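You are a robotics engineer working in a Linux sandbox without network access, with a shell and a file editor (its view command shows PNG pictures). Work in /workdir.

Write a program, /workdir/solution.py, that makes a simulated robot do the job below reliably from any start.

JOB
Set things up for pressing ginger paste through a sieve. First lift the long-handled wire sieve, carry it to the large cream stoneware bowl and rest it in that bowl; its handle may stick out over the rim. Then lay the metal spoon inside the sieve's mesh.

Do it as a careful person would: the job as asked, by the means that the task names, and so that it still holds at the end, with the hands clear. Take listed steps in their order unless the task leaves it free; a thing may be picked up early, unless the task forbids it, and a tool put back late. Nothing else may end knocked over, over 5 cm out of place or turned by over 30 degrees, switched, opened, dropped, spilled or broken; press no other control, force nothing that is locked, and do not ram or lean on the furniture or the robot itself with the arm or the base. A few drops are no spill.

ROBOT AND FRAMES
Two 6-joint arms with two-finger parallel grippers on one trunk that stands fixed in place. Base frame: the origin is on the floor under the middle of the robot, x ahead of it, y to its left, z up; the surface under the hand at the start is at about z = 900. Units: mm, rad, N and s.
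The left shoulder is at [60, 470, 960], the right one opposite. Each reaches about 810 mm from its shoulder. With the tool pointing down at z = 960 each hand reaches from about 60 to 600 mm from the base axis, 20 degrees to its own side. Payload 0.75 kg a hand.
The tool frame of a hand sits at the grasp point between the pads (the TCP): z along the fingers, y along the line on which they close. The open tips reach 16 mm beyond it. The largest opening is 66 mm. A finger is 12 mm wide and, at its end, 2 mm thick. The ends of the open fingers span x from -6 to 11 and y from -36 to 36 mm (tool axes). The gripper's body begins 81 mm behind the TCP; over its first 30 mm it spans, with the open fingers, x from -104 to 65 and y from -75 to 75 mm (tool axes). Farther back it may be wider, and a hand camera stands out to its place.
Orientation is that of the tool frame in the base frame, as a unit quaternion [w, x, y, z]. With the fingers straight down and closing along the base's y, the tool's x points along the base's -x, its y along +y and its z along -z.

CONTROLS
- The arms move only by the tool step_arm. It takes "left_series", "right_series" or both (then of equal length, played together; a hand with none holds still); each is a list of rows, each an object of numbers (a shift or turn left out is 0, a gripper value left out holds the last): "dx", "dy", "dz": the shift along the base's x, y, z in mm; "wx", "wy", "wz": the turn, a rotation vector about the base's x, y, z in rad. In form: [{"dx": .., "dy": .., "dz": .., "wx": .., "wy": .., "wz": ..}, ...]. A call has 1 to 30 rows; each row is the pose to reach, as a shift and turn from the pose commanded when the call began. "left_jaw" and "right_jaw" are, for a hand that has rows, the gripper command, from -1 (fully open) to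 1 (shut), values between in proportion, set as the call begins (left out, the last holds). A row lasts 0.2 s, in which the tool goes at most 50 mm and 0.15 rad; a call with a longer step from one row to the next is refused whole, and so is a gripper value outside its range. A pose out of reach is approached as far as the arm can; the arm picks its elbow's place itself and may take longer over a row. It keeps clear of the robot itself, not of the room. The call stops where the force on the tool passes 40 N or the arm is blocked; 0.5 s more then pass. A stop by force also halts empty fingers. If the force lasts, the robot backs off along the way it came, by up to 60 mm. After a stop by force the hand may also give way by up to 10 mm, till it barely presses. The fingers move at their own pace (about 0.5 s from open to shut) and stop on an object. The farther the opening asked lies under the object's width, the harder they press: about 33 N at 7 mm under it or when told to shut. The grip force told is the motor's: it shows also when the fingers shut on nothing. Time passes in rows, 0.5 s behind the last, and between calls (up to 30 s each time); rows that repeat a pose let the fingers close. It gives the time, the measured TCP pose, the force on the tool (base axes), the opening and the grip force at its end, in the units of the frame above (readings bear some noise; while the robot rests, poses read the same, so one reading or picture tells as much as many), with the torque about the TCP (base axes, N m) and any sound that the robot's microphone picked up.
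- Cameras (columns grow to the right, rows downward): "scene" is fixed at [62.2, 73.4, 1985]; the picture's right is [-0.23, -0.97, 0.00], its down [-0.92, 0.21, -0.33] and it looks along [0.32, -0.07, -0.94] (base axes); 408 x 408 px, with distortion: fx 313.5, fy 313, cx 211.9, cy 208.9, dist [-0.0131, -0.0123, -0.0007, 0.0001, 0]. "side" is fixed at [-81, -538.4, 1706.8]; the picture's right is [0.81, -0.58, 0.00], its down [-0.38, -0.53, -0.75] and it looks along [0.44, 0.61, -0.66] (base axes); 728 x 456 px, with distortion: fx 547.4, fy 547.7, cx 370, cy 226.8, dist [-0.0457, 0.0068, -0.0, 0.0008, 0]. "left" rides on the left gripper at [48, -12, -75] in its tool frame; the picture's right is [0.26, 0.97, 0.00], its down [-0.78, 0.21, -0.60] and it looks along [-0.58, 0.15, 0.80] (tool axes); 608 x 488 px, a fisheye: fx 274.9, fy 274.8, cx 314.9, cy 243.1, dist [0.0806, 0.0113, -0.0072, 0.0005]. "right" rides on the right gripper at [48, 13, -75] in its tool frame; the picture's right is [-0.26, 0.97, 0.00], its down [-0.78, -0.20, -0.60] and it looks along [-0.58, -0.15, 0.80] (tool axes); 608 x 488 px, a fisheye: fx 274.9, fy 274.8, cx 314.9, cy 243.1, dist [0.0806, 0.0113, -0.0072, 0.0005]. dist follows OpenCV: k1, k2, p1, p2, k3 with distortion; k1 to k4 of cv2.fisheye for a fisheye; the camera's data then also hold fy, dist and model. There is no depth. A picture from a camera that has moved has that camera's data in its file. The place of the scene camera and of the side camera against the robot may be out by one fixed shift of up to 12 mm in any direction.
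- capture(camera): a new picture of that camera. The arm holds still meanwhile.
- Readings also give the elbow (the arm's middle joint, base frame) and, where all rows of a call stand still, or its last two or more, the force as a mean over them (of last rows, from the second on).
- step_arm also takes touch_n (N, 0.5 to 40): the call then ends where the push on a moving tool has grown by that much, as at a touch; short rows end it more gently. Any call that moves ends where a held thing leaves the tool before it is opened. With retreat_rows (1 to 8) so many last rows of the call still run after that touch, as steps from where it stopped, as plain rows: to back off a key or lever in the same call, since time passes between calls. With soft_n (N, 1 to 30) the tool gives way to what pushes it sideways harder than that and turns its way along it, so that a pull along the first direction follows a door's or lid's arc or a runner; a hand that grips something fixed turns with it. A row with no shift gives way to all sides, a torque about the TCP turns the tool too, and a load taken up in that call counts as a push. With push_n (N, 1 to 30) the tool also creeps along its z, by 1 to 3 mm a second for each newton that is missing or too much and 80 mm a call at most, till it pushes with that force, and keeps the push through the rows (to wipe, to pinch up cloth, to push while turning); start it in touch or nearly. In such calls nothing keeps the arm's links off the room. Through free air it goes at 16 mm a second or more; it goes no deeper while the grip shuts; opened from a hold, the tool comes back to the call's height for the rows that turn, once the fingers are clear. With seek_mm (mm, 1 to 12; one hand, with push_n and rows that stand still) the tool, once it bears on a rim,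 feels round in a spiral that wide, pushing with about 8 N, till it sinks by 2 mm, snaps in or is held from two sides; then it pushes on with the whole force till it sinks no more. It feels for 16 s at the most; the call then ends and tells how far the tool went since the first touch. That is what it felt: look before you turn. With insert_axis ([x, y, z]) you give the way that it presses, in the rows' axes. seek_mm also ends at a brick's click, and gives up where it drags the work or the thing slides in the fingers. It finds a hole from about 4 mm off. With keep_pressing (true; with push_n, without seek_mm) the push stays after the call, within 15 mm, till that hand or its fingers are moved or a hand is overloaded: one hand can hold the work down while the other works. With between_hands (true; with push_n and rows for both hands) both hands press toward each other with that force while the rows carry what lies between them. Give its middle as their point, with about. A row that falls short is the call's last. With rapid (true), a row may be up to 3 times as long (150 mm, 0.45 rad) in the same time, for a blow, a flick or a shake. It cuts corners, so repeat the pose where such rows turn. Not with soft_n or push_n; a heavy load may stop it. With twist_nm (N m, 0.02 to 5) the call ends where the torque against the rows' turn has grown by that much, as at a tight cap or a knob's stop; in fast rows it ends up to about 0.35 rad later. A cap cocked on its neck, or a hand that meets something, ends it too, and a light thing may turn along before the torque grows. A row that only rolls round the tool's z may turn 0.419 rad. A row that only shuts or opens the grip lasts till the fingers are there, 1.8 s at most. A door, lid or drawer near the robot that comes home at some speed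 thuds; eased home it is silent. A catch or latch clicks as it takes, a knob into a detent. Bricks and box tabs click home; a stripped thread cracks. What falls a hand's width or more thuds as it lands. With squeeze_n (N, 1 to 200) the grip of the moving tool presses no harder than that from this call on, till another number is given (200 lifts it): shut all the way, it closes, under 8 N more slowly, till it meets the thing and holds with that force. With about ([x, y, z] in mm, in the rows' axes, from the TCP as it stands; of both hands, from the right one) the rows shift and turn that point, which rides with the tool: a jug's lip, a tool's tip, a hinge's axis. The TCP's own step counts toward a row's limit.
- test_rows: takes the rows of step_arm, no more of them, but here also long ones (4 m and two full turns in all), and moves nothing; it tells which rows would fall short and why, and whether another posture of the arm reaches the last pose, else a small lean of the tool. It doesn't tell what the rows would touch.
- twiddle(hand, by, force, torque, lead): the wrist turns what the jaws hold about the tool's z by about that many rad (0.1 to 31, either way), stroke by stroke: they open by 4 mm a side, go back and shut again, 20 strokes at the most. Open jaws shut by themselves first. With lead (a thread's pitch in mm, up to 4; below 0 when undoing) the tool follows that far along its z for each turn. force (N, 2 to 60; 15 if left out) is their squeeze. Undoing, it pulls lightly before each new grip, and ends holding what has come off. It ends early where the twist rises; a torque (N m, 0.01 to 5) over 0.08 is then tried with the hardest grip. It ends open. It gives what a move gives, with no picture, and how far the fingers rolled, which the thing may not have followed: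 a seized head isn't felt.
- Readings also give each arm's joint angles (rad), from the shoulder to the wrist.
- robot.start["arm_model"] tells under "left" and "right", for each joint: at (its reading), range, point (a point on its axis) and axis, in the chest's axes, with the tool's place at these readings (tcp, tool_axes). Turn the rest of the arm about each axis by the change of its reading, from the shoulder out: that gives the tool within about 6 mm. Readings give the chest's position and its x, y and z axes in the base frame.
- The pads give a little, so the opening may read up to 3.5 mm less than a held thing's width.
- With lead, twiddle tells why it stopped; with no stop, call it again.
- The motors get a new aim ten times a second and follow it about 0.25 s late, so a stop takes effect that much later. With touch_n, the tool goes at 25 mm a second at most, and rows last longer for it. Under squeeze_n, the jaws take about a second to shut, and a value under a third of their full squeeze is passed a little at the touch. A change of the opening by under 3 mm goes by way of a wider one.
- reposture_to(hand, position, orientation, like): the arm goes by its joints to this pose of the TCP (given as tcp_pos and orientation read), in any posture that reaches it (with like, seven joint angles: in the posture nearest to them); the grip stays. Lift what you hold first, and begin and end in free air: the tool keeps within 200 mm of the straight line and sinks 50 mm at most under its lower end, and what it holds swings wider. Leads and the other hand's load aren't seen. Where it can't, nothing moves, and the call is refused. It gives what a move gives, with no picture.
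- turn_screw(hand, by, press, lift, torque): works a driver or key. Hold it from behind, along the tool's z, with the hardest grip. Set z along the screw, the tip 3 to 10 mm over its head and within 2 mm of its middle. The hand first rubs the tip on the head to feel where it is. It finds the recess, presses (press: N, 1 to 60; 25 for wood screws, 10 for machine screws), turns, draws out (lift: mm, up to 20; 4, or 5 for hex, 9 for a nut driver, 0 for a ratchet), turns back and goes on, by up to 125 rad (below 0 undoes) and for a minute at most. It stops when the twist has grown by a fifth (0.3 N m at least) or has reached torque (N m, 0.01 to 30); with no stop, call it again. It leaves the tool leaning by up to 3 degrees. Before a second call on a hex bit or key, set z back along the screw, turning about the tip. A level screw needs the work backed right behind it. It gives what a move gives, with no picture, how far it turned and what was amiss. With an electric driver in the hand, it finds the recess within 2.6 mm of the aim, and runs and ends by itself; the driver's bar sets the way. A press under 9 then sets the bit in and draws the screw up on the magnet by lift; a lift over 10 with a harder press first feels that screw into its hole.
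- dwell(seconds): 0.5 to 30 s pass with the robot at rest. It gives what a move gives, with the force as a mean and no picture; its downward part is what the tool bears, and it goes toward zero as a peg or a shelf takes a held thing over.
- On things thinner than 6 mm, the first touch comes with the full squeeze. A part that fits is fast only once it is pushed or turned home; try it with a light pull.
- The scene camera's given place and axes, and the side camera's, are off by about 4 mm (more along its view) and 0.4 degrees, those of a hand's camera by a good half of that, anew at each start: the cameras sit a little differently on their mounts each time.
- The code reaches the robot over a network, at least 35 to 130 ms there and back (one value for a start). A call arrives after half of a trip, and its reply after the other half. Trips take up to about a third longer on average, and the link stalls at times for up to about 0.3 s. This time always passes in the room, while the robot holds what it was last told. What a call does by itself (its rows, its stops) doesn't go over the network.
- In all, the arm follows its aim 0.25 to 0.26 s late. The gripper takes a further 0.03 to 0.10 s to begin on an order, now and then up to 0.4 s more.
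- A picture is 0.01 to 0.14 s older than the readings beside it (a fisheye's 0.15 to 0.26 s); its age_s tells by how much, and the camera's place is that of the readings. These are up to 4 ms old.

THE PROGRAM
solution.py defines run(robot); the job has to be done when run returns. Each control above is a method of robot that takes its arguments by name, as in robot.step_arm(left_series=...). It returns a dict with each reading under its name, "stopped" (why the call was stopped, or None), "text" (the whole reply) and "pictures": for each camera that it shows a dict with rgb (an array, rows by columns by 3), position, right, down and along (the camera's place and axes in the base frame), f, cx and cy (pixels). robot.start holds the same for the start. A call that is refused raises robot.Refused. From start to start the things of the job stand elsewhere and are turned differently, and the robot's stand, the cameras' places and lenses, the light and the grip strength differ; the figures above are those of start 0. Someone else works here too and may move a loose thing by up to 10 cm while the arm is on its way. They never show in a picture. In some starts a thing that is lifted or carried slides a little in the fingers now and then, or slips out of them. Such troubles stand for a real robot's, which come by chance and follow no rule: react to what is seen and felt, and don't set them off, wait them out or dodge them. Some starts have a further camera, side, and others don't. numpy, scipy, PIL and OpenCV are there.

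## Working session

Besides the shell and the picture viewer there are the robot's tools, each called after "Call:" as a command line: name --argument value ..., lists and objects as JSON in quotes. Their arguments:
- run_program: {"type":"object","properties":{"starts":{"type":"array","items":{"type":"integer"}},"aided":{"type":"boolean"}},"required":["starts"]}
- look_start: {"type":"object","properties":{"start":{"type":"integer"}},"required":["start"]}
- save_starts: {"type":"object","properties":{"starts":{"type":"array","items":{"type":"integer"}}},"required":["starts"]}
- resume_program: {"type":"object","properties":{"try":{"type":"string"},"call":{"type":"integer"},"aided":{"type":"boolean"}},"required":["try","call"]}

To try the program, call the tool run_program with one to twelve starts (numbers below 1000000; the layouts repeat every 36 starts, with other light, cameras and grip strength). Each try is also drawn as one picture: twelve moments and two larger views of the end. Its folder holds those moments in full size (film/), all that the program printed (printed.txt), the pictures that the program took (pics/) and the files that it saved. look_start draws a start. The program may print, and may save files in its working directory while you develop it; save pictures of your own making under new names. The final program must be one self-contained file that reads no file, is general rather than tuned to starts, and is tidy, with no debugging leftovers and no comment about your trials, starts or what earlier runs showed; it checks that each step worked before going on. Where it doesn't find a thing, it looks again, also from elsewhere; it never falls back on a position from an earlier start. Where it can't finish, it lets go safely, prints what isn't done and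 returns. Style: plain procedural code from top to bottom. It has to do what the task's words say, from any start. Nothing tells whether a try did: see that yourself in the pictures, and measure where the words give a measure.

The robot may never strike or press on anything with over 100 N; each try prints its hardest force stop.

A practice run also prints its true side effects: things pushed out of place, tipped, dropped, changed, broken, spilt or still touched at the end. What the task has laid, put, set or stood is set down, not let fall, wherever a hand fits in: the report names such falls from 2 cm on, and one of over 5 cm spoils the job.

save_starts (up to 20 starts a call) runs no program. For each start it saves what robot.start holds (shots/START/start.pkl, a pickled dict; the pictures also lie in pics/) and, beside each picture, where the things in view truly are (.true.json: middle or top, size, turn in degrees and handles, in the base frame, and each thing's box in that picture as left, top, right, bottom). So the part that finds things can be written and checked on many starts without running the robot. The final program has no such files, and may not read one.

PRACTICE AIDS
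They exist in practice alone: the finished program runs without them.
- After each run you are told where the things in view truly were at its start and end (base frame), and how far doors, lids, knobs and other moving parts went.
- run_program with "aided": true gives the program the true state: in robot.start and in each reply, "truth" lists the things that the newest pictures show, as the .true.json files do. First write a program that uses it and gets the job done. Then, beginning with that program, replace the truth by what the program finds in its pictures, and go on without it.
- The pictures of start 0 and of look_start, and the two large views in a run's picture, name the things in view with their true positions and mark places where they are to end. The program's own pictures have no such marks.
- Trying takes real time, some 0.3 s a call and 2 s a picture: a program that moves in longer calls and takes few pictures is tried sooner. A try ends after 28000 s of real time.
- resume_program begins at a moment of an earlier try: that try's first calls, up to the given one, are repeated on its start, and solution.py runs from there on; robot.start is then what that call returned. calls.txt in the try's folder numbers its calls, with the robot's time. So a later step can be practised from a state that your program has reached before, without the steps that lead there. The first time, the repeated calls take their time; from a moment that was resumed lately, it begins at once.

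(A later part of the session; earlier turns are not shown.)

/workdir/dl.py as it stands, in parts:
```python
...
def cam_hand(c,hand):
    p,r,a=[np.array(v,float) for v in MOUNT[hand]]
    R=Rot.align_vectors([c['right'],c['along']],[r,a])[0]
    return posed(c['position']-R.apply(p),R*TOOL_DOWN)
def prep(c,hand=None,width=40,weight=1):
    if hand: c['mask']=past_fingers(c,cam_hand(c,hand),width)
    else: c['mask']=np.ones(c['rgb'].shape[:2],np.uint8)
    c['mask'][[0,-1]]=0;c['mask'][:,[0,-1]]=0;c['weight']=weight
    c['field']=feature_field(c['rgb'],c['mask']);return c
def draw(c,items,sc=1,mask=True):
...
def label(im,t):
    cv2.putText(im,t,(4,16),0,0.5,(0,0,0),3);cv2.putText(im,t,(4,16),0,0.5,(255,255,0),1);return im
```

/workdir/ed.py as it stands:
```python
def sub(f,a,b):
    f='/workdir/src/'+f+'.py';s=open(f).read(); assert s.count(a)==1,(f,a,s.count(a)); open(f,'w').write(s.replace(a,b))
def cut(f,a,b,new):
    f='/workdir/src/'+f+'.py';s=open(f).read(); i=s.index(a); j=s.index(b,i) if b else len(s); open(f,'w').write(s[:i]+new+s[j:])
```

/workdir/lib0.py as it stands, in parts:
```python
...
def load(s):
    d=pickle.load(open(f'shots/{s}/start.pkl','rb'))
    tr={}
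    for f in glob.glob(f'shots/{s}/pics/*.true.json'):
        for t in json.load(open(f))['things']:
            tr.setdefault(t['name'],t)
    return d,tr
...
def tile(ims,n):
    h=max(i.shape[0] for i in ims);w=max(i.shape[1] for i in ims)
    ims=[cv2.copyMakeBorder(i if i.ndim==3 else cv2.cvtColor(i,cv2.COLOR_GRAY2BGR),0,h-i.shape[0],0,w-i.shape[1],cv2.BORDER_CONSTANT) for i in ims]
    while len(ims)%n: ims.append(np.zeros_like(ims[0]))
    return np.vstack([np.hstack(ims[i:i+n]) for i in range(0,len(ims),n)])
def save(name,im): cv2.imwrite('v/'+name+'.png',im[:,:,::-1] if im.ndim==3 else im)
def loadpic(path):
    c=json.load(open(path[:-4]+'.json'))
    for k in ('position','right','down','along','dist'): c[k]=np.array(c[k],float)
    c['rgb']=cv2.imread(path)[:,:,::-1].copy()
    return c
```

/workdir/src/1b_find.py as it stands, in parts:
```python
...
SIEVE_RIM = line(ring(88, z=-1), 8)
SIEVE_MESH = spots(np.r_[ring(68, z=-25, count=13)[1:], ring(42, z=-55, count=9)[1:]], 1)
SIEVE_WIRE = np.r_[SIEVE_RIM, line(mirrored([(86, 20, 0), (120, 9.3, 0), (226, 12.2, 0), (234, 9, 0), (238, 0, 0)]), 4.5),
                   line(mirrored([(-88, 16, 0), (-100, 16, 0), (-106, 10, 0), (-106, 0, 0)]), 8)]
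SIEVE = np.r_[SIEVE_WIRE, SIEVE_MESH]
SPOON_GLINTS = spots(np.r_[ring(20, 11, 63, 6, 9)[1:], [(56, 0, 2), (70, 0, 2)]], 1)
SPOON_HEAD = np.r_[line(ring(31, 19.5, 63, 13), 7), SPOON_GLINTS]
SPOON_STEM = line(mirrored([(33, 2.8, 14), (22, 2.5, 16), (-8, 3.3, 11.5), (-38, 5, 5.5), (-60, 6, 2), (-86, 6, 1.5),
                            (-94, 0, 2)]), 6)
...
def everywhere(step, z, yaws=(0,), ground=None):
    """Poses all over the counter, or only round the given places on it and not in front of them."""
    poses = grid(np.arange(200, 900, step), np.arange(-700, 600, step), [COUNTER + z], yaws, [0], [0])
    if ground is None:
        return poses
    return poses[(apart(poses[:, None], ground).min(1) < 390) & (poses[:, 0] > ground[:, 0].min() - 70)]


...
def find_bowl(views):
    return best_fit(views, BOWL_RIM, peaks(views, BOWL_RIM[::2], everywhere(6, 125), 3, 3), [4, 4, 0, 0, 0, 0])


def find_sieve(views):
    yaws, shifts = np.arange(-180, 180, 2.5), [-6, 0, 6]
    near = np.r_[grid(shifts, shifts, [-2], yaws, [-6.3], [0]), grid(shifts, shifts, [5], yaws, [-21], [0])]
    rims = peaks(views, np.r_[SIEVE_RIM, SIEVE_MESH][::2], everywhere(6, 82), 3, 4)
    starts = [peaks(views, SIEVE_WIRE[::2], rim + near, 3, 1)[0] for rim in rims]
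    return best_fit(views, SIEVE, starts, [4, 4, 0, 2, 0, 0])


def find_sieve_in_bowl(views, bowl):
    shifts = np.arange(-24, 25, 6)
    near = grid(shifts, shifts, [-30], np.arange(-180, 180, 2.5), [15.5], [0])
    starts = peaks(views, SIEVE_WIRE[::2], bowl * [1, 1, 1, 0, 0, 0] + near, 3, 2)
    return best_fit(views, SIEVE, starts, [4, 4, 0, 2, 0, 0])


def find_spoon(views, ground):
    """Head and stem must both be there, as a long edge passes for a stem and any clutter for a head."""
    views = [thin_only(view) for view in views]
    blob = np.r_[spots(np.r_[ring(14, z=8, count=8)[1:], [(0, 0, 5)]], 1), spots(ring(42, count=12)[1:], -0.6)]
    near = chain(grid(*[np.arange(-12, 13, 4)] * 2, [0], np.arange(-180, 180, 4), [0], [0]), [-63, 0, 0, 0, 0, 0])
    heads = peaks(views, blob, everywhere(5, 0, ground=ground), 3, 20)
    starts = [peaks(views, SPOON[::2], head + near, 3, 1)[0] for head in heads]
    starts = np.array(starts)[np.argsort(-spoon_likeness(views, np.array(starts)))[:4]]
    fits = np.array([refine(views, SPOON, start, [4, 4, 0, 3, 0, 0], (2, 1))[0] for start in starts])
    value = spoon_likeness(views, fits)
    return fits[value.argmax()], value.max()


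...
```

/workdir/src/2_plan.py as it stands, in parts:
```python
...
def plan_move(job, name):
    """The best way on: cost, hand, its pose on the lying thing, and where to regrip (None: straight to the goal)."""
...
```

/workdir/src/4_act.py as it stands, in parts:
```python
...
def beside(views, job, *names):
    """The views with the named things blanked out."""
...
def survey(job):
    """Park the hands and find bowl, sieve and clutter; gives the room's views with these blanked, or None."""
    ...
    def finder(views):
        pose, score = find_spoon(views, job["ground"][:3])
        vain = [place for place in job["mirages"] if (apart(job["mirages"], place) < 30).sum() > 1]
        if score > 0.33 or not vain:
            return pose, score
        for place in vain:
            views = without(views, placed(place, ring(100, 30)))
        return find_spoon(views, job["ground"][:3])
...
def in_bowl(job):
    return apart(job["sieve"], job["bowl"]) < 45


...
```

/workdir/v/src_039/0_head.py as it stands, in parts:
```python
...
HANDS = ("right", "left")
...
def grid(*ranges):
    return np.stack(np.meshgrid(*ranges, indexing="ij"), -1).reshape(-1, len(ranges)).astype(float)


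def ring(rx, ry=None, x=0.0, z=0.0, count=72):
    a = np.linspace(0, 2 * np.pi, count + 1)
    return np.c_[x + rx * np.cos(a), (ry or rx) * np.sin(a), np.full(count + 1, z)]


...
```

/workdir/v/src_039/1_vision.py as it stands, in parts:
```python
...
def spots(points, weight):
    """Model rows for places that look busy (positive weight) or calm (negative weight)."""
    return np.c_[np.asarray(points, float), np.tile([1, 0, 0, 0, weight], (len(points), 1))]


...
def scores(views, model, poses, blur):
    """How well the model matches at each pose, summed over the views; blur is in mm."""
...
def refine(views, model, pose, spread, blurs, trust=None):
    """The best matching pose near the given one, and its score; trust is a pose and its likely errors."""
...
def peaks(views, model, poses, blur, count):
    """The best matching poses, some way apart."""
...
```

View /workdir/v/a.png

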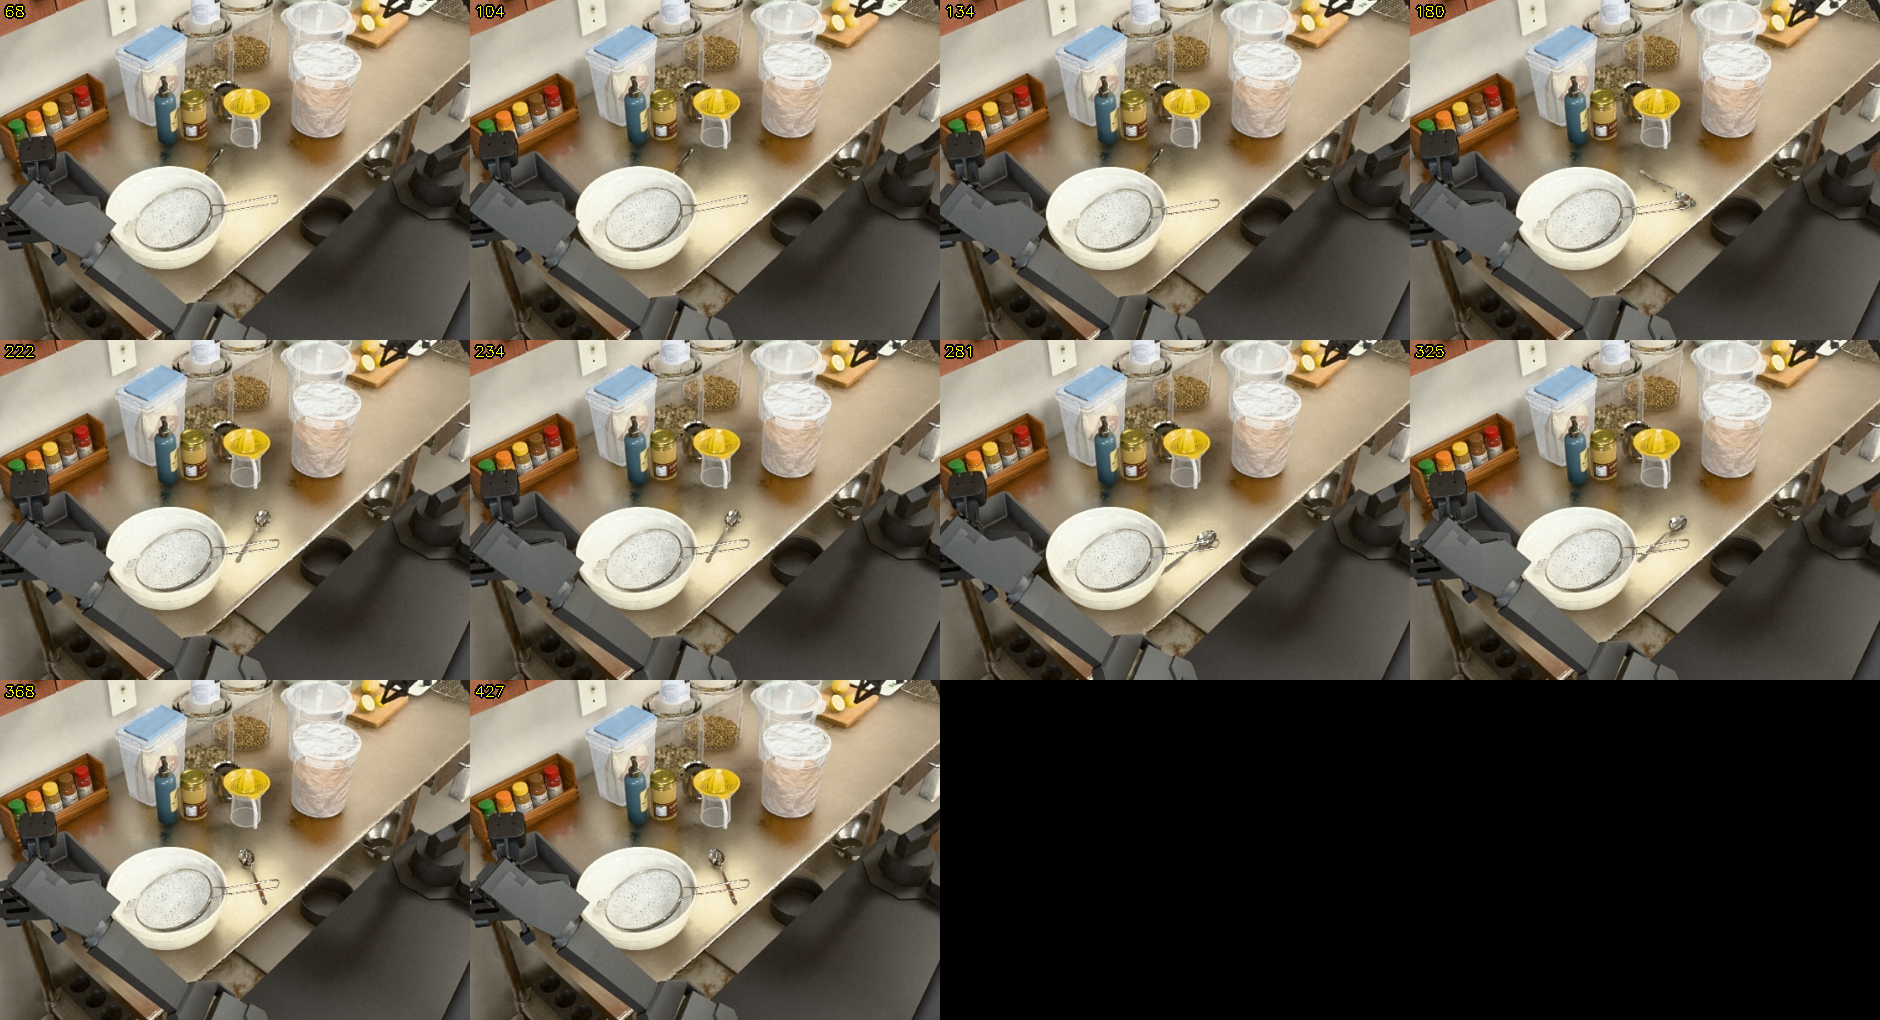

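```bash
cd /workdir; cat > t_replay.py <<'E'
from dl import *
exec(open('src/3_move.py').read()); exec(open('src/4_act.py').read())
R=sys.argv[1]
files=sorted(glob.glob(R+'/pics/*.png'))
nums=[(int(os.path.basename(f)[:3]),os.path.basename(f)[4:-4],f) for f in files if not os.path.basename(f).startswith('000')]
sets=[nums[i:i+4] for i in range(len(nums)-3) if [n[1] for n in nums[i:i+4]]==['scene','side','right','left'] and nums[i+3][0]==nums[i][0]+3]
job={"ground": None, "via": None, "carried": None,"idle force": {}, "mirages": [], "setbacks": Counter()}
park=lambda *a:None
def seek(job,finder,views,least):
    p,s=finder(views); print('   seek %.2f'%s,p); return p
np.set_printoptions(precision=0)
for st in sets[:int(sys.argv[2])]:
    P={n:f for _,n,f in st}
    picture=lambda job,n: prep(loadpic(P[n]),n if n in HANDS else None,66)
    room_views=lambda job:[picture(job,'scene'),picture(job,'side')]
    print('==',st[0][0])
    views=survey(job)
    pose,score=find_spoon(views,job['ground'][:3]); job['spoon']=pose
    job["ground"] = np.r_[job["ground"], job["spoon"][None, :2]][:4]
    print('   spoon %.2f'%score,pose)
    if in_bowl(job): print('   PLAN',plan_move(job,'spoon'))
    import pickle; pickle.dump(job,open('/tmp/job%d.pkl'%st[0][0],'wb'))
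E
OMP_NUM_THREADS=1 timeout 570 python t_replay.py runs/040_start1018 11
```

```text
== 6
   seek 1.48 [ 396.  168. 1025.    0.    0.    0.]
   seek 0.96 [348. -73. 980. -91.  -6.   0.]
   spoon 0.29 [ 524. -133.  900.  112.    0.    0.]
== 67
   seek 1.50 [ 398.  165. 1025.    0.    0.    0.]
   seek 0.95 [ 382.  157.  995. -139.   16.    0.]
   spoon 0.30 [500. -85. 900. -66.   0.   0.]
   PLAN (np.float64(3.852790265274007), 'left', array([-12.,   0.,  16.,  10.,  40.,  14.]), None)
== 103
   seek 1.54 [ 398.  166. 1025.    0.    0.    0.]
   seek 0.94 [ 381.  157.  995. -139.   16.    0.]
   spoon 0.29 [498. -87. 900. -68.   0.   0.]
   PLAN (np.float64(3.8541401545757967), 'left', array([-12.,   0.,  16.,  10.,  40.,  14.]), None)
== 133
   seek 1.56 [ 392.  162. 1025.    0.    0.    0.]
   seek 0.89 [ 379.  157.  995. -144.   16.    0.]
   spoon 0.31 [500. -85. 900. -66.   0.   0.]
   PLAN (np.float64(3.8144863171150347), 'left', array([ 0.,  0., 16.,  0., 40., 14.]), None)
== 179
   seek 1.54 [ 395.  166. 1025.    0.    0.    0.]
   seek 0.88 [ 379.  157.  995. -144.   16.    0.]
   spoon 0.43 [ 374. -113.  900. -179.    0.    0.]
   PLAN (np.float64(3.3683867521447333), 'right', array([ 10.,   0.,  16., 180.,  16.,   0.]), array([357., -72., 900., -62.,   0.,   0.]))
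== 221
   seek 1.53 [ 395.  166. 1025.    0.    0.    0.]
   seek 0.85 [924.  12. 980.  60.  -6.   0.]
   spoon 0.49 [356. -81. 900. -73.   0.   0.]
== 225
   seek 1.53 [ 395.  166. 1025.    0.    0.    0.]
   seek 0.86 [925.  13. 980.  60.  -6.   0.]
   spoon 0.49 [356. -81. 900. -73.   0.   0.]
== 229
   seek 1.53 [ 395.  166. 1025.    0.    0.    0.]
   seek 0.86 [ 380.  157.  995. -137.   16.    0.]
   spoon 0.55 [356. -82. 900. -72.   0.   0.]
   PLAN (np.float64(0.6662233163329462), 'left', array([10.,  0., 16.,  0., 32.,  0.]), None)
== 233
   seek 1.52 [ 395.  166. 1025.    0.    0.    0.]
   seek 0.86 [ 380.  157.  995. -137.   16.    0.]
   spoon 0.54 [356. -82. 900. -72.   0.   0.]
   PLAN (np.float64(0.6723948814661285), 'left', array([10.,  0., 16.,  0., 32.,  0.]), None)
== 280
   seek 1.56 [ 395.  166. 1025.    0.    0.    0.]
   seek 0.86 [ 378.  158.  995. -141.   16.    0.]
   spoon 0.47 [331. -39. 900. -91.   0.   0.]
   PLAN (np.float64(1.971771179721482), 'left', array([10.,  0., 16., 10., 16., 14.]), None)
== 324
   seek 1.48 [ 395.  167. 1025.    0.    0.    0.]
   seek 0.87 [ 379.  157.  995. -144.   16.    0.]
   spoon 0.57 [347. -77. 900. -84.   0.   0.]
   PLAN (np.float64(0.744231368112259), 'left', array([10.,  0., 16., 10., 24.,  0.]), None)
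```

```bash
cd /workdir; cat > t_a.py <<'E'
from dl import *
R='runs/040_start1018/pics/'
ims=[]
for n in ('084_left','091_left','098_left','120_left','128_left','246_left','251_left','258_left','287_left','330_left','373_left','412_left'):
    c=loadpic(R+n+'.png'); im=cv2.resize(c['rgb'],None,fx=.75,fy=.75,interpolation=cv2.INTER_AREA); ims.append(label(im,n+' '+str(cam_hand(c,'left').round())))
save('a',tile(ims,4))
E
OMP_NUM_THREADS=1 python t_a.py; sed -n 255,282p runs/040_start1018/calls.txt | cut -c1-150
```

```text
255 483.5 s step_arm
256 500.7 s step_arm
257 502.0 s step_arm
258 506.5 s step_arm
259 507.7 s step_arm
260 508.6 s step_arm
261 508.7 s capture
262 510.6 s step_arm
263 512.1 s step_arm
264 513.1 s step_arm
265 513.2 s capture
266 515.6 s step_arm
267 517.5 s step_arm
268 519.5 s step_arm
269 521.7 s step_arm
270 524.2 s step_arm
271 525.6 s step_arm
272 526.9 s step_arm
273 528.1 s step_arm
274 529.1 s step_arm
275 530.0 s step_arm
276 531.0 s step_arm
277 532.1 s step_arm
278 533.1 s step_arm
279 534.1 s step_arm
280 536.0 s step_arm
281 538.0 s step_arm
282 539.6 s step_arm
```

View /workdir/v/a.png

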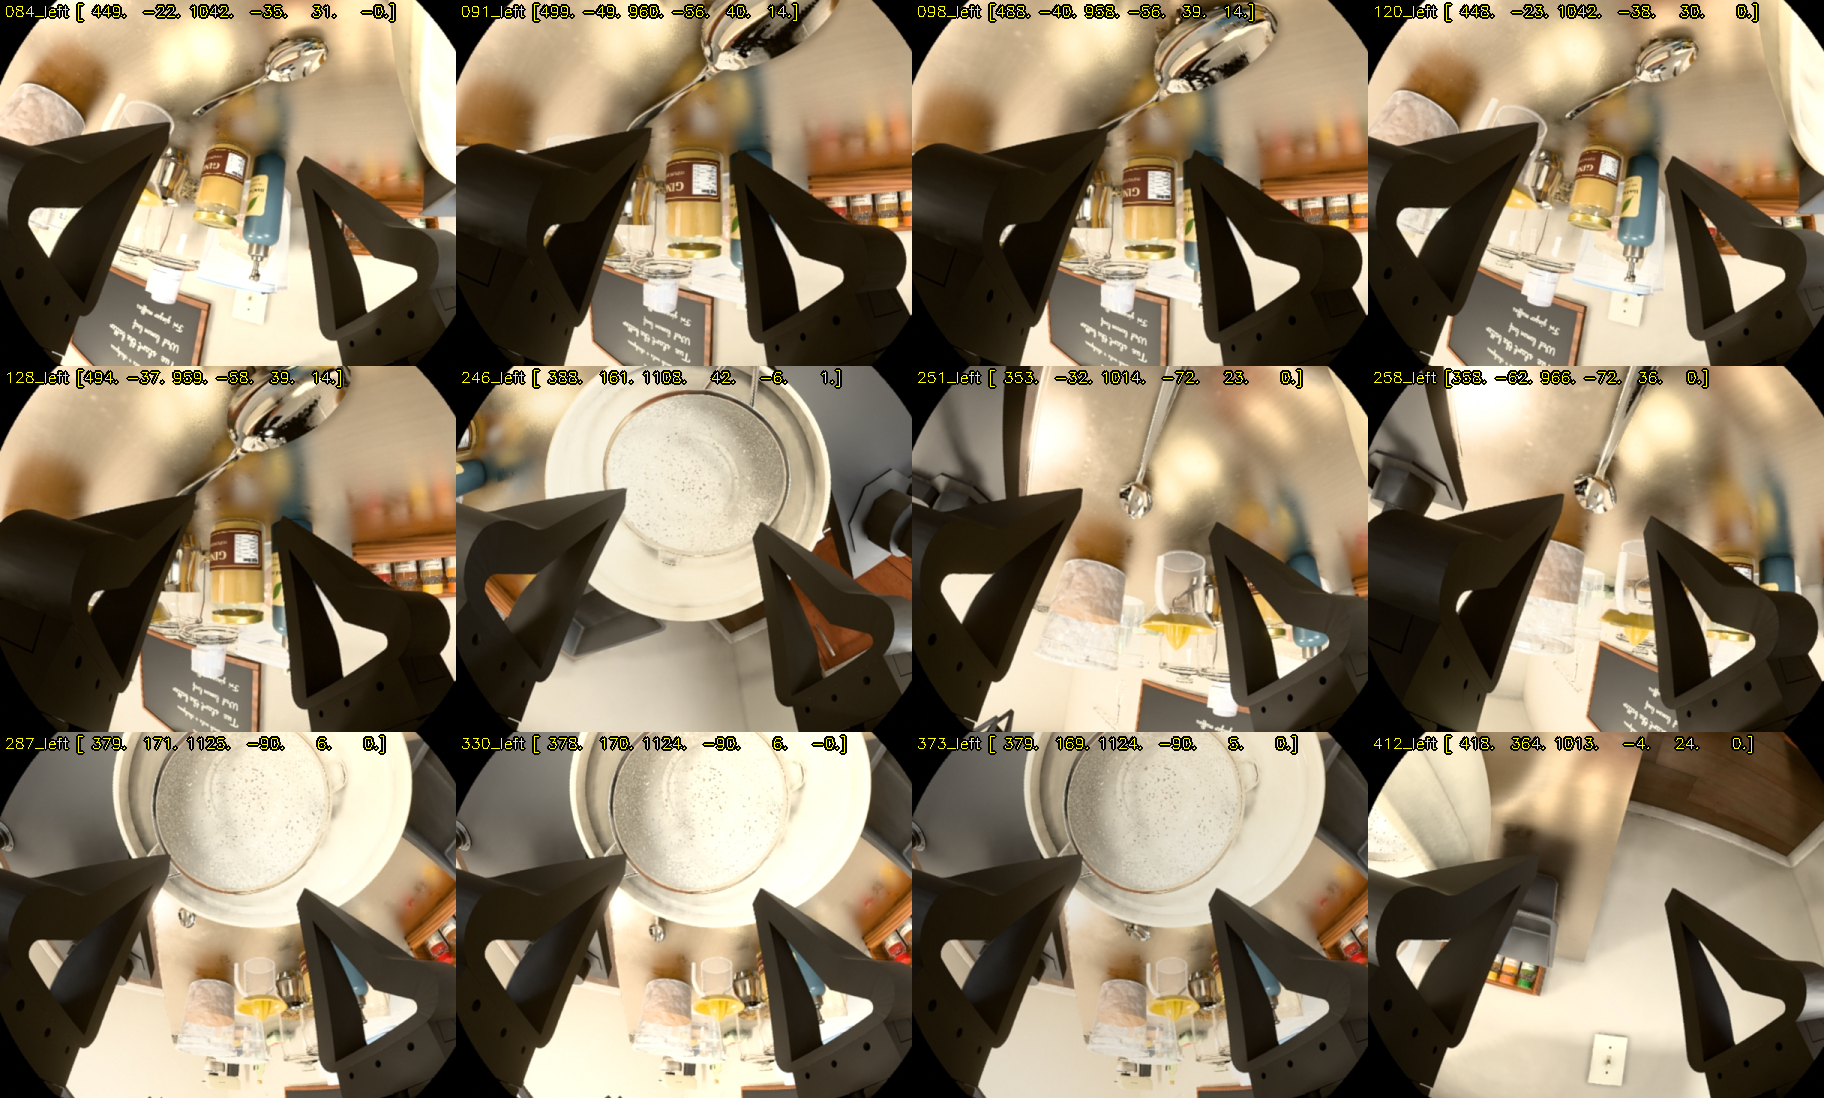

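```bash
cd /workdir; awk '{printf "%s:%s%s ", $1, $2, ($4=="capture"?"C":"")}' runs/040_start1018/calls.txt | cut -c1-4200 | tail -c 1900; cat > t_a.py <<'E'
from dl import *
exec(open('src/3_move.py').read()); exec(open('src/4_act.py').read())
R='runs/040_start1018/pics/'
ims=[]
for a in (221,386,390):
    views=[prep(loadpic(R+'%03d_scene.png'%a)),prep(loadpic(R+'%03d_side.png'%(a+1)))]
    job={'bowl':find_bowl(views)[0]}
    ins=find_sieve_in_bowl(views,job['bowl']); out=find_sieve(beside(views,job,'bowl'))
    print(ins,out,[scores([v],SIEVE,out[0][None],1) for v in views],[scores([v],SIEVE,ins[0][None],1) for v in views])
    if a!=390: ims+=[draw(v,[(SIEVE,out[0])],1.3) for v in views]
save('a',tile(ims,2))
E
OMP_NUM_THREADS=1 python t_a.py
```

```text
242:461.1 243:463.1 244:464.6 245:467.6 246:467.6C 247:467.7C 248:469.3C 249:469.5C 250:477.2 251:478.1 252:479.1 253:479.1C 254:480.7 255:483.5 256:500.7 257:502.0 258:506.5 259:507.7 260:508.6 261:508.7C 262:510.6 263:512.1 264:513.1 265:513.2C 266:515.6 267:517.5 268:519.5 269:521.7 270:524.2 271:525.6 272:526.9 273:528.1 274:529.1 275:530.0 276:531.0 277:532.1 278:533.1 279:534.1 280:536.0 281:538.0 282:539.6 283:541.3 284:543.3 285:544.6 286:548.0 287:551.5 288:551.6C 289:551.7C 290:553.5C 291:553.7C 292:562.2 293:563.2 294:563.3C 295:564.9 296:567.8 297:588.1 298:589.4 299:593.5 300:594.6 301:595.6 302:595.6C 303:597.5 304:598.7 305:599.7 306:599.7C 307:602.1 308:603.1 309:605.1 310:607.0 311:609.2 312:611.3 313:612.7 314:614.0 315:615.6 316:616.6 317:617.5 318:618.7 319:619.7 320:621.6 321:623.6 322:625.5 323:627.1 324:629.2 325:631.2 326:632.4 327:635.9 328:639.3 329:639.4C 330:639.4C 331:641.1C 332:641.3C 333:650.1 334:651.0 335:651.1C 336:652.7 337:655.6 338:673.0 339:674.8 340:680.3 341:681.4 342:682.4 343:683.3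 344:683.4C 345:686.6 346:690.9 347:691.0C 348:691.1C 349:692.8C 350:693.0C 351:702.5C 352:702.5C 353:704.3C 354:704.5C 355:712.9 356:713.8 357:713.9C 358:715.5 359:718.5 360:733.4 361:734.7 362:738.4 363:739.4 364:740.3 365:741.3 366:741.3C 367:741.4C 368:742.0C 369:747.5 370:748.8 371:749.8 372:749.9C 373:753.8 374:755.5 375:755.6C 376:755.6C 377:757.4C 378:757.6C 379:766.1 380:767.1 381:767.1C 382:768.8 383:771.7 384:789.7 385:791.1 386:791.2C 387:791.4C 388:793.1C 389:793.3C 390:802.0 391:802.9 392:803.9 393:803.9C 394:805.5 395:808.5 396:813.8 397:813.8C 398:815.7 399:817.9 400:834.6 401:836.0 402:841.4 403:842.4 404:842.4C 405:844.2 406:845.4 407:846.4 408:847.3 409:848.3 410:848.3C 411:850.7 412:851.7 413:853.6 414:855.6 415:857.7 416:860.5 417:861.8 418:863.0 419:865.6 420:866.5 421:867.7 422:868.6 423:869.6 424:871.5 425:873.5 426:875.1 427
(array([ 380. ,  157.1,  995. , -137.4,   15.5,    0. ]), np.float64(0.8537835200522643)) (array([924. ,  12.2, 980. ,  59.7,  -6.3,   0. ]), np.float64(0.8543922566375627)) [array([0.4]), array([0.4])] [array([0.3]), array([0.5])]
(array([ 380.3,  157.1,  995. , -137.6,   15.5,    0. ]), np.float64(0.8429450266467243)) (array([924.8,  13.3, 980. ,  60.1,  -6.3,   0. ]), np.float64(0.8598378396839561)) [array([0.5]), array([0.4])] [array([0.3]), array([0.5])]
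(array([ 380. ,  157.1,  995. , -137.5,   15.5,    0. ]), np.float64(0.8431307678151986)) (array([918.3,  44.5, 980. ,  50.8,  -6.3,   0. ]), np.float64(0.7797880725962494)) [array([0.4]), array([0.4])] [array([0.3]), array([0.5])]
```

View /workdir/v/a.png

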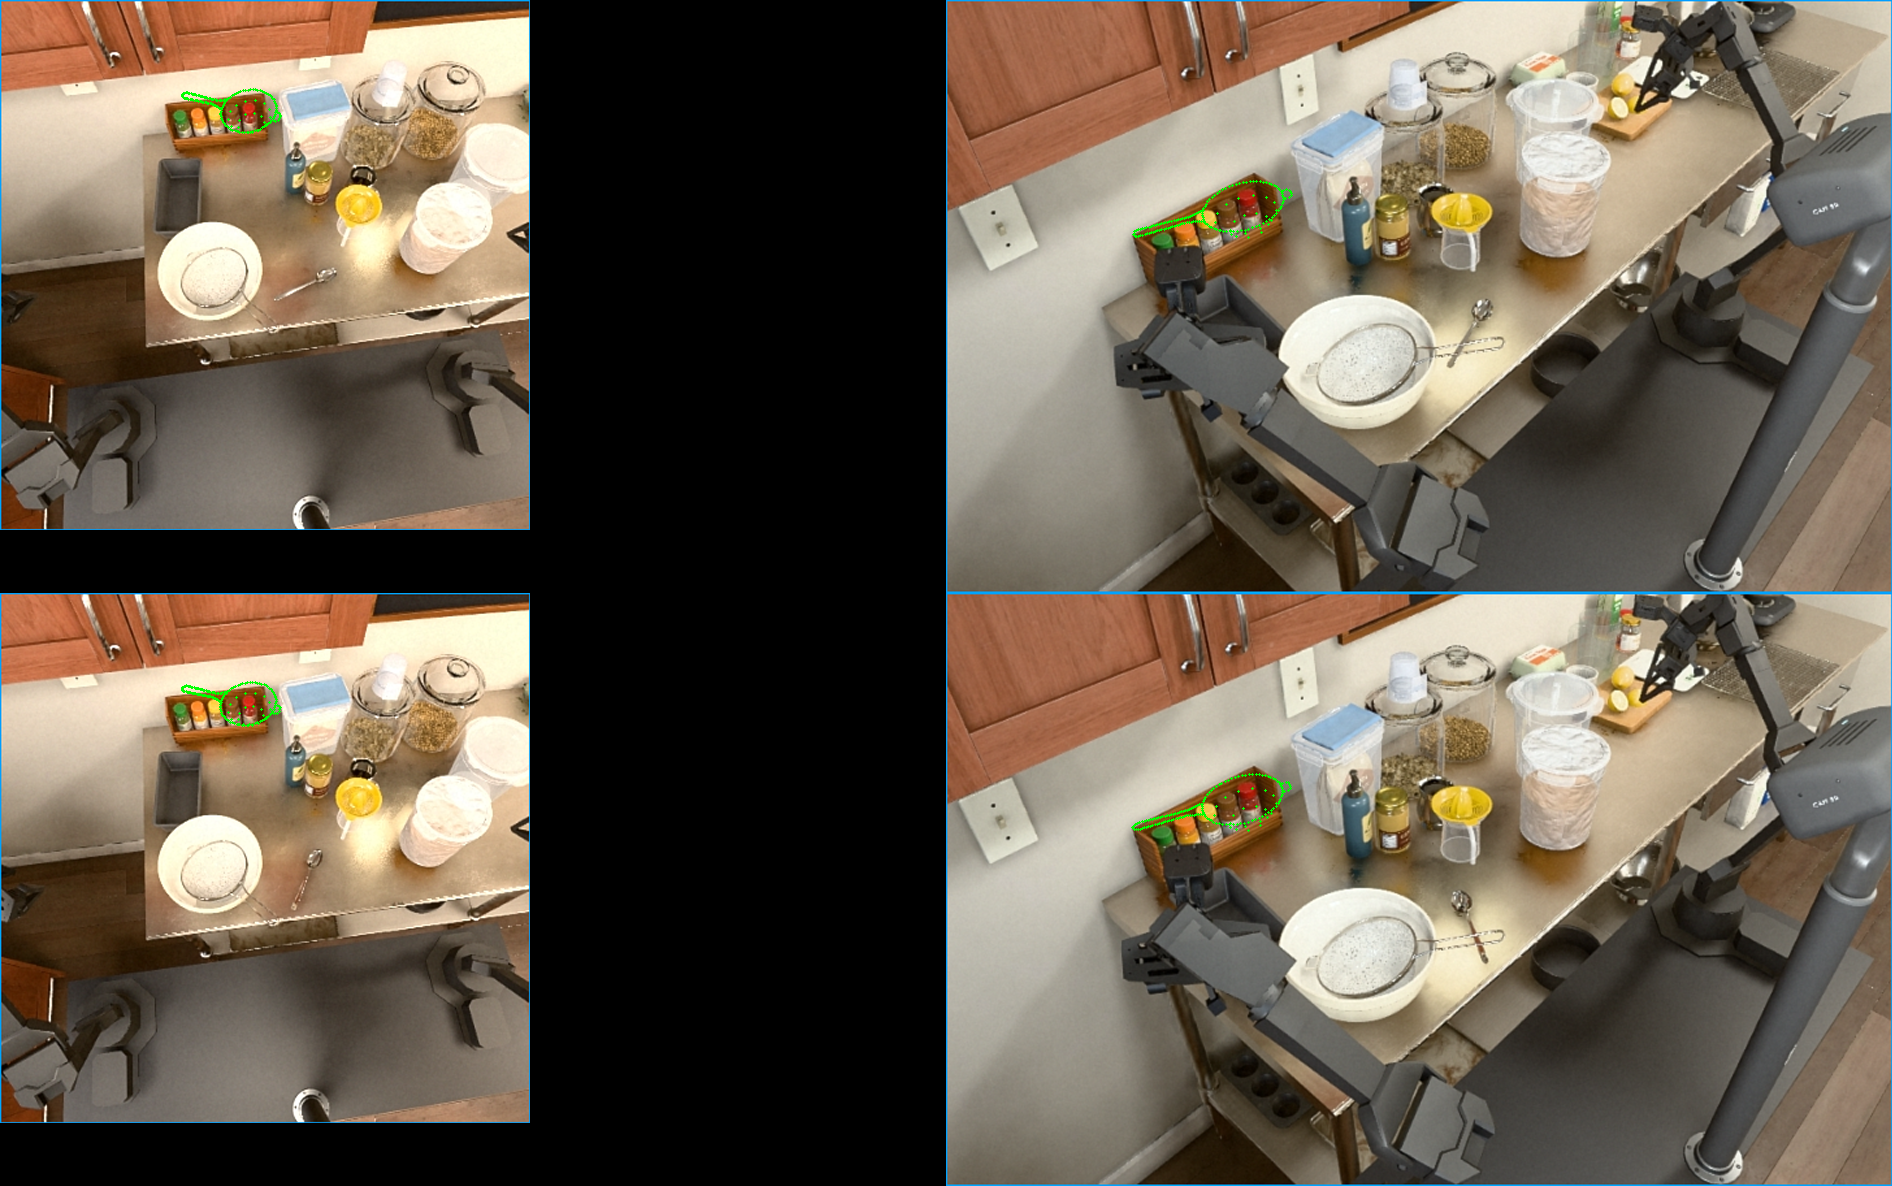

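```bash
cd /workdir
cat > sets.py <<'E'
import glob,os
def surveys(R):
    files=sorted(glob.glob(R+'/pics/*.png'))
    nums=[(int(os.path.basename(f)[:3]),os.path.basename(f)[4:-4],f) for f in files if not os.path.basename(f).startswith('000')]
    return [{n:f for _,n,f in nums[i:i+4]} for i in range(len(nums)-3) if [n[1] for n in nums[i:i+4]]==['scene','side','right','left'] and nums[i+3][0]==nums[i][0]+3]
def chosen():
    out=[];seen=set()
    for R in sorted(glob.glob('runs/0[234]*_start*'),reverse=True):
        s=R.split('start')[1]; S=surveys(R)
        if s in seen or len(S)<2 or not S[0]['scene'].split('/')[-1].startswith('00'): continue
        seen.add(s); out.append((R,S))
    return out
E
cat > t_a.py <<'E'
from dl import *
from sets import *
exec(open('src/3_move.py').read()); exec(open('src/4_act.py').read())
np.set_printoptions(precision=0)
C=chosen(); part=int(sys.argv[1])
for R,S in C[part::2]:
    o=R[5:]
    for P in (S[0],S[-1]):
        both=[prep(loadpic(P['scene'])),prep(loadpic(P['side']))]
        for views in (both,both[:1]):
            job={'bowl':find_bowl(views)[0]}
            ins=find_sieve_in_bowl(views,job['bowl']); out=find_sieve(beside(views,job,'bowl'))
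            o+=' | in %.2f out %.2f %s'%(ins[1]/len(views),out[1]/len(views),out[0][:2])
    print(o,flush=True)
E
export OMP_NUM_THREADS=1; (timeout 560 python t_a.py 0 > /tmp/o0 &  timeout 560 python t_a.py 1 > /tmp/o1; wait); cat /tmp/o0 /tmp/o1 | tr -d '[]' | tr -s ' '
```

```text
041_start1019 | in 0.27 out 0.48 389. -167. | in 0.28 out 0.59 388. -167. | in 0.47 out 0.30 576. -370. | in 0.66 out 0.37 577. -380.
040_start1017 | in 0.27 out 0.53 353. -213. | in 0.32 out 0.49 915. -72. | in 0.48 out 0.41 914. -69. | in 0.45 out 0.49 915. -72.
040_start1015 | in 0.25 out 0.58 348. -173. | in 0.31 out 0.59 342. -170. | in 0.46 out 0.40 896. 74. | in 0.56 out 0.51 913. -99.
040_start1013 | in 0.25 out 0.60 356. -169. | in 0.28 out 0.59 362. -176. | in 0.35 out 0.31 524. -355. | in 0.51 out 0.39 582. -386.
040_start1009 | in 0.23 out 0.46 355. -167. | in 0.28 out 0.57 352. -168. | in 0.45 out 0.28 519. -343. | in 0.59 out 0.39 545. -388.
039_start136 | in 0.21 out 0.50 398. -12. | in 0.27 out 0.60 403. -9. | in 0.39 out 0.24 606. -209. | in 0.60 out 0.28 576. -155.
038_start122 | in 0.25 out 0.41 404. -122. | in 0.34 out 0.59 400. -127. | in 0.45 out 0.31 742. 198. | in 0.59 out 0.32 611. -308.
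038_start110 | in 0.21 out 0.63 395. -128. | in 0.32 out 0.60 396. -127. | in 0.57 out 0.31 572. -326. | in 0.60 out 0.33 558. -327.
026_start20 | in 0.27 out 0.56 354. -172. | in 0.23 out 0.62 353. -185. | in 0.46 out 0.31 499. -362. | in 0.62 out 0.31 555. -400.
025_start7 | in 0.23 out 0.53 360. -171. | in 0.27 out 0.59 352. -169. | in 0.43 out 0.31 557. -401. | in 0.59 out 0.42 543. -388.
025_start19 | in 0.25 out 0.44 353. -65. | in 0.29 out 0.49 758. -306. | in 0.46 out 0.30 523. -227. | in 0.56 out 0.50 915. 81.
024_start2 | in 0.23 out 0.58 397. -123. | in 0.27 out 0.62 395. -119. | in 0.50 out 0.28 613. -305. | in 0.58 out 0.34 609. -321.
041_start1018 | in 0.23 out 0.48 348. -73. | in 0.25 out 0.45 920. 55. | in 0.44 out 0.37 920. 54. | in 0.46 out 0.45 924. 53.
040_start1016 | in 0.25 out 0.61 345. -171. | in 0.23 out 0.57 352. -172. | in 0.56 out 0.35 552. -400. | in 0.62 out 0.38 564. -381.
040_start1014 | in 0.25 out 0.51 405. -220. | in 0.31 out 0.55 405. -220. | in 0.50 out 0.31 481. -677. | in 0.54 out 0.36 558. -403.
040_start1012 | in 0.24 out 0.57 353. -169. | in 0.26 out 0.61 347. -175. | in 0.50 out 0.28 495. -354. | in 0.62 out 0.40 546. -391.
040_start1008 | in 0.24 out 0.63 330. -141. | in 0.28 out 0.59 330. -142. | in 0.53 out 0.33 535. -389. | in 0.67 out 0.44 673. -349.
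039_start123 | in 0.20 out 0.40 403. -124. | in 0.23 out 0.42 804. -384. | in 0.42 out 0.32 809. -389. | in 0.44 out 0.43 804. -384.
038_start111 | in 0.21 out 0.54 450. 43. | in 0.32 out 0.64 455. 36. | in 0.52 out 0.28 629. -92. | in 0.61 out 0.29 627. -93.
037_start130 | in 0.23 out 0.56 355. -70. | in 0.33 out 0.62 354. -71. | in 0.44 out 0.28 558. -278. | in 0.58 out 0.32 513. -264.
026_start119 | in 0.26 out 0.57 398. -153. | in 0.24 out 0.62 401. -161. | in 0.47 out 0.29 560. -335. | in 0.59 out 0.37 553. -347.
025_start6 | in 0.24 out 0.50 403. -224. | in 0.31 out 0.61 408. -223. | in 0.47 out 0.32 618. -449. | in 0.58 out 0.39 828. -460.
024_start3 | in 0.23 out 0.64 443. 36. | in 0.27 out 0.64 442. 38. | in 0.50 out 0.22 631. -84. | in 0.47 out 0.28 600. -108.
```

```bash
cd /workdir; cp -r src v/src_040; cat > e_tmp.py <<'E'
from ed import *
sub('1b_find',"SIEVE = np.r_[SIEVE_WIRE, SIEVE_MESH]\n","""SIEVE = np.r_[SIEVE_WIRE, SIEVE_MESH]
SIEVE_HALO = spots(ring(112, count=18)[1:], -1)
SIEVE_CLEAR = np.r_[np.delete(SIEVE_HALO, [8, 17], 0), spots(grid(np.arange(140, 241, 20), [-32, 32], [0]), -1)]
""")
cut('1b_find',"def find_sieve(views):","def find_spoon(views","""def best_sieve(views, starts):
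    \"\"\"The best fit and its score per view; any clutter matches the mesh, so it has to be calm round about.\"\"\"
    fits = np.array([refine(views, SIEVE, start, [4, 4, 0, 2, 0, 0], (2, 1))[0] for start in starts])
    value = scores(views, np.r_[SIEVE, SIEVE_CLEAR], fits, 1) / len(views)
    return fits[value.argmax()], value.max()


def find_sieve(views):
    yaws, shifts = np.arange(-180, 180, 2.5), [-6, 0, 6]
    near = np.r_[grid(shifts, shifts, [-2], yaws, [-6.3], [0]), grid(shifts, shifts, [5], yaws, [-21], [0])]
    rims = peaks(views, np.r_[SIEVE_RIM, SIEVE_MESH, SIEVE_HALO][::2], everywhere(6, 82), 3, 4)
    return best_sieve(views, [peaks(views, SIEVE_WIRE[::2], rim + near, 3, 1)[0] for rim in rims])


def find_sieve_in_bowl(views, bowl):
    shifts = np.arange(-24, 25, 6)
    near = grid(shifts, shifts, [-30], np.arange(-180, 180, 2.5), [15.5], [0])
    return best_sieve(views, peaks(views, SIEVE_WIRE[::2], bowl * [1, 1, 1, 0, 0, 0] + near, 3, 2))


""")
E
cat ed.py; python e_tmp.py; sed -n '/def best_sieve/,/def find_spoon(/p' src/1b_find.py | tail -12; sed -i "s#ins\[1\]/len(views),out\[1\]/len(views)#ins[1],out[1]#" t_a.py
export OMP_NUM_THREADS=1; time (timeout 560 python t_a.py 0 > /tmp/o0 &  timeout 560 python t_a.py 1 > /tmp/o1; wait); cat /tmp/o0 /tmp/o1 | tr -d '[].' | tr -s ' ' | sed 's/ 0/ /g;s/_start/_/'
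```

```text
def sub(f,a,b):
    f='/workdir/src/'+f+'.py';s=open(f).read(); assert s.count(a)==1,(f,a,s.count(a)); open(f,'w').write(s.replace(a,b))
def cut(f,a,b,new):
    f='/workdir/src/'+f+'.py';s=open(f).read(); i=s.index(a); j=s.index(b,i) if b else len(s); open(f,'w').write(s[:i]+new+s[j:])
    near = np.r_[grid(shifts, shifts, [-2], yaws, [-6.3], [0]), grid(shifts, shifts, [5], yaws, [-21], [0])]
    rims = peaks(views, np.r_[SIEVE_RIM, SIEVE_MESH, SIEVE_HALO][::2], everywhere(6, 82), 3, 4)
    return best_sieve(views, [peaks(views, SIEVE_WIRE[::2], rim + near, 3, 1)[0] for rim in rims])


def find_sieve_in_bowl(views, bowl):
    shifts = np.arange(-24, 25, 6)
    near = grid(shifts, shifts, [-30], np.arange(-180, 180, 2.5), [15.5], [0])
    return best_sieve(views, peaks(views, SIEVE_WIRE[::2], bowl * [1, 1, 1, 0, 0, 0] + near, 3, 2))


def find_spoon(views, ground):
041_1019 | in 21 out 42 389 -167 | in 21 out 54 388 -167 | in 40 out 24 584 -383 | in 59 out 31 577 -380
040_1017 | in 18 out 48 353 -213 | in 23 out 42 351 -213 | in 40 out 31 914 -69 | in 35 out 37 884 -566
040_1015 | in 20 out 55 348 -173 | in 24 out 55 342 -170 | in 38 out 31 896 74 | in 47 out 41 911 78
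040_1013 | in 17 out 57 356 -169 | in 25 out 57 362 -176 | in 26 out 26 524 -355 | in 41 out 33 582 -385
040_1009 | in 19 out 41 354 -167 | in 25 out 53 352 -168 | in 38 out 22 519 -343 | in 52 out 32 545 -388
039_136 | in 15 out 45 398 -12 | in 23 out 56 403 -9 | in 35 out 19 554 -195 | in 54 out 24 576 -155
038_122 | in 20 out 37 404 -122 | in 30 out 54 400 -127 | in 36 out 25 742 198 | in 49 out 28 611 -308
038_110 | in 13 out 58 395 -128 | in 27 out 56 396 -127 | in 49 out 23 585 -331 | in 51 out 28 558 -327
026_20 | in 19 out 50 354 -172 | in 21 out 59 353 -185 | in 36 out 25 499 -362 | in 54 out 27 555 -400
025_7 | in 16 out 48 351 -168 | in 23 out 53 360 -173 | in 37 out 23 557 -401 | in 51 out 37 543 -388
025_19 | in 20 out 36 353 -65 | in 24 out 44 363 -53 | in 37 out 24 523 -227 | in 48 out 40 904 -371
024_2 | in 18 out 55 397 -123 | in 22 out 59 395 -119 | in 43 out 22 641 -328 | in 50 out 27 609 -321
041_1018 | in 16 out 42 348 -73 | in 18 out 36 348 -74 | in 38 out 27 920 54 | in 39 out 37 924 53
040_1016 | in 17 out 56 345 -171 | in 17 out 53 352 -172 | in 47 out 27 551 -397 | in 53 out 33 506 -366
040_1014 | in 19 out 45 405 -220 | in 27 out 50 405 -220 | in 42 out 23 481 -677 | in 45 out 30 607 -431
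040_1012 | in 17 out 53 353 -169 | in 19 out 56 347 -175 | in 43 out 23 495 -354 | in 55 out 32 495 -353
040_1008 | in 15 out 57 330 -141 | in 19 out 53 330 -142 | in 45 out 25 426 -622 | in 59 out 32 567 -374
039_123 | in 15 out 36 403 -124 | in 19 out 37 408 -129 | in 34 out 23 588 -276 | in 36 out 36 804 -384
038_111 | in 15 out 49 450 43 | in 25 out 58 455 36 | in 43 out 22 321 10 | in 52 out 27 608 -139
037_130 | in 17 out 52 355 -70 | in 29 out 59 354 -71 | in 38 out 24 540 -274 | in 51 out 27 567 -267
026_119 | in 18 out 52 398 -153 | in 20 out 59 401 -161 | in 38 out 22 560 -335 | in 53 out 31 553 -347
025_6 | in 20 out 46 403 -224 | in 28 out 58 408 -223 | in 41 out 25 623 -440 | in 51 out 32 621 -422
024_3 | in 18 out 59 443 36 | in 22 out 60 442 38 | in 42 out 16 596 -211 | in 38 out 23 622 -96
real	1m5.282s
user	2m3.285s
sys	0m0.455s
```

```bash
cd /workdir; cat > t_a.py <<'E'
from dl import *
from sets import *
import pickle
exec(open('src/3_move.py').read()); exec(open('src/4_act.py').read())
C=chosen(); part=int(sys.argv[1]); D=[]
HANDLE=SIEVE_WIRE[SIEVE_WIRE[:,0]>90]
parts=[SIEVE_RIM,HANDLE,SIEVE_WIRE[SIEVE_WIRE[:,0]<-89],SIEVE_MESH,SIEVE_CLEAR[:16]*[1,1,1,1,1,1,1,-1],SIEVE_CLEAR[16:]*[1,1,1,1,1,1,1,-1]]
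def best_sieve(views, starts):
    return np.array([refine(views, SIEVE, start, [4, 4, 0, 2, 0, 0], (2, 1))[0] for start in starts])
for R,S in C[part::2]:
    for k,P in enumerate((S[0],S[-1])):
        both=[prep(loadpic(P['scene'])),prep(loadpic(P['side']))]
        for views in (both,both[:1]):
            job={'bowl':find_bowl(views)[0]}; vb=beside(views,job,'bowl')
            for kind,fits,vs in (('in',find_sieve_in_bowl(views,job['bowl']),views),('out',find_sieve(vb),vb)):
                F=np.array([[scores([v],p,fits,1) for p in parts] for v in vs]).transpose(2,0,1)
                D+=[dict(run=R[5:],k=k,n=len(views),kind=kind,pose=f,F=x) for f,x in zip(fits,F)]
pickle.dump(D,open('/tmp/D%d.pkl'%part,'wb'))
E
export OMP_NUM_THREADS=1; (timeout 560 python t_a.py 0 &  timeout 560 python t_a.py 1; wait)
cat > t_b.py <<'E'
import pickle,numpy as np
np.set_printoptions(precision=2,suppress=True,linewidth=170)
D=pickle.load(open('/tmp/D0.pkl','rb'))+pickle.load(open('/tmp/D1.pkl','rb'))
for d in D: d['f']=d['F'].mean(0); d['s']=d['f']@[.43,.4,.04,.13,-.1,-.07]
T={}
for d in D:
    if d['n']==2 and (d['kind']=='in')==(d['k']==1):
        key=d['run'],d['k']
        if key not in T or d['s']>T[key]['s']: T[key]=d
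for d in D:
    t=T[d['run'],d['k']]; d['true']=d['kind']==t['kind'] and np.hypot(*(d['pose'][:2]-t['pose'][:2]))<25 and abs((d['pose'][3]-t['pose'][3]+180)%360-180)<12
    d['near']=np.hypot(*(d['pose'][:2]-t['pose'][:2]))<60
if __name__=='__main__':
  for n in (2,1):
    for kind in ('in','out'):
        for tr in (True,False):
            X=np.array([d['f'] for d in D if d['n']==n and d['kind']==kind and d['true']==tr and (tr or not d['near'])])
            print(n,kind,tr,len(X),'min',X.min(0),'med',np.median(X,0),'max',X.max(0))
E
python t_b.py
```

```text
Traceback (most recent call last):
  File "/workdir/t_a.py", line 16, in <module>
    F=np.array([[scores([v],p,fits,1) for p in parts] for v in vs]).transpose(2,0,1)
                 ~~~~~~^^^^^^^^^^^^^^
  File "<string>", line 174, in scores
  File "<string>", line 49, in placed
  File "<string>", line 29, in turns
IndexError: too many indices for array: array is 0-dimensional, but 1 were indexed
Traceback (most recent call last):
  File "/workdir/t_a.py", line 16, in <module>
    F=np.array([[scores([v],p,fits,1) for p in parts] for v in vs]).transpose(2,0,1)
                 ~~~~~~^^^^^^^^^^^^^^
  File "<string>", line 174, in scores
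  File "<string>", line 49, in placed
  File "<string>", line 29, in turns
IndexError: too many indices for array: array is 0-dimensional, but 1 were indexed
Traceback (most recent call last):
  File "/workdir/t_b.py", line 3, in <module>
    D=pickle.load(open('/tmp/D0.pkl','rb'))+pickle.load(open('/tmp/D1.pkl','rb'))
                  ~~~~^^^^^^^^^^^^^^^^^^^^
FileNotFoundError: [Errno 2] No such file or directory: '/tmp/D0.pkl'
```

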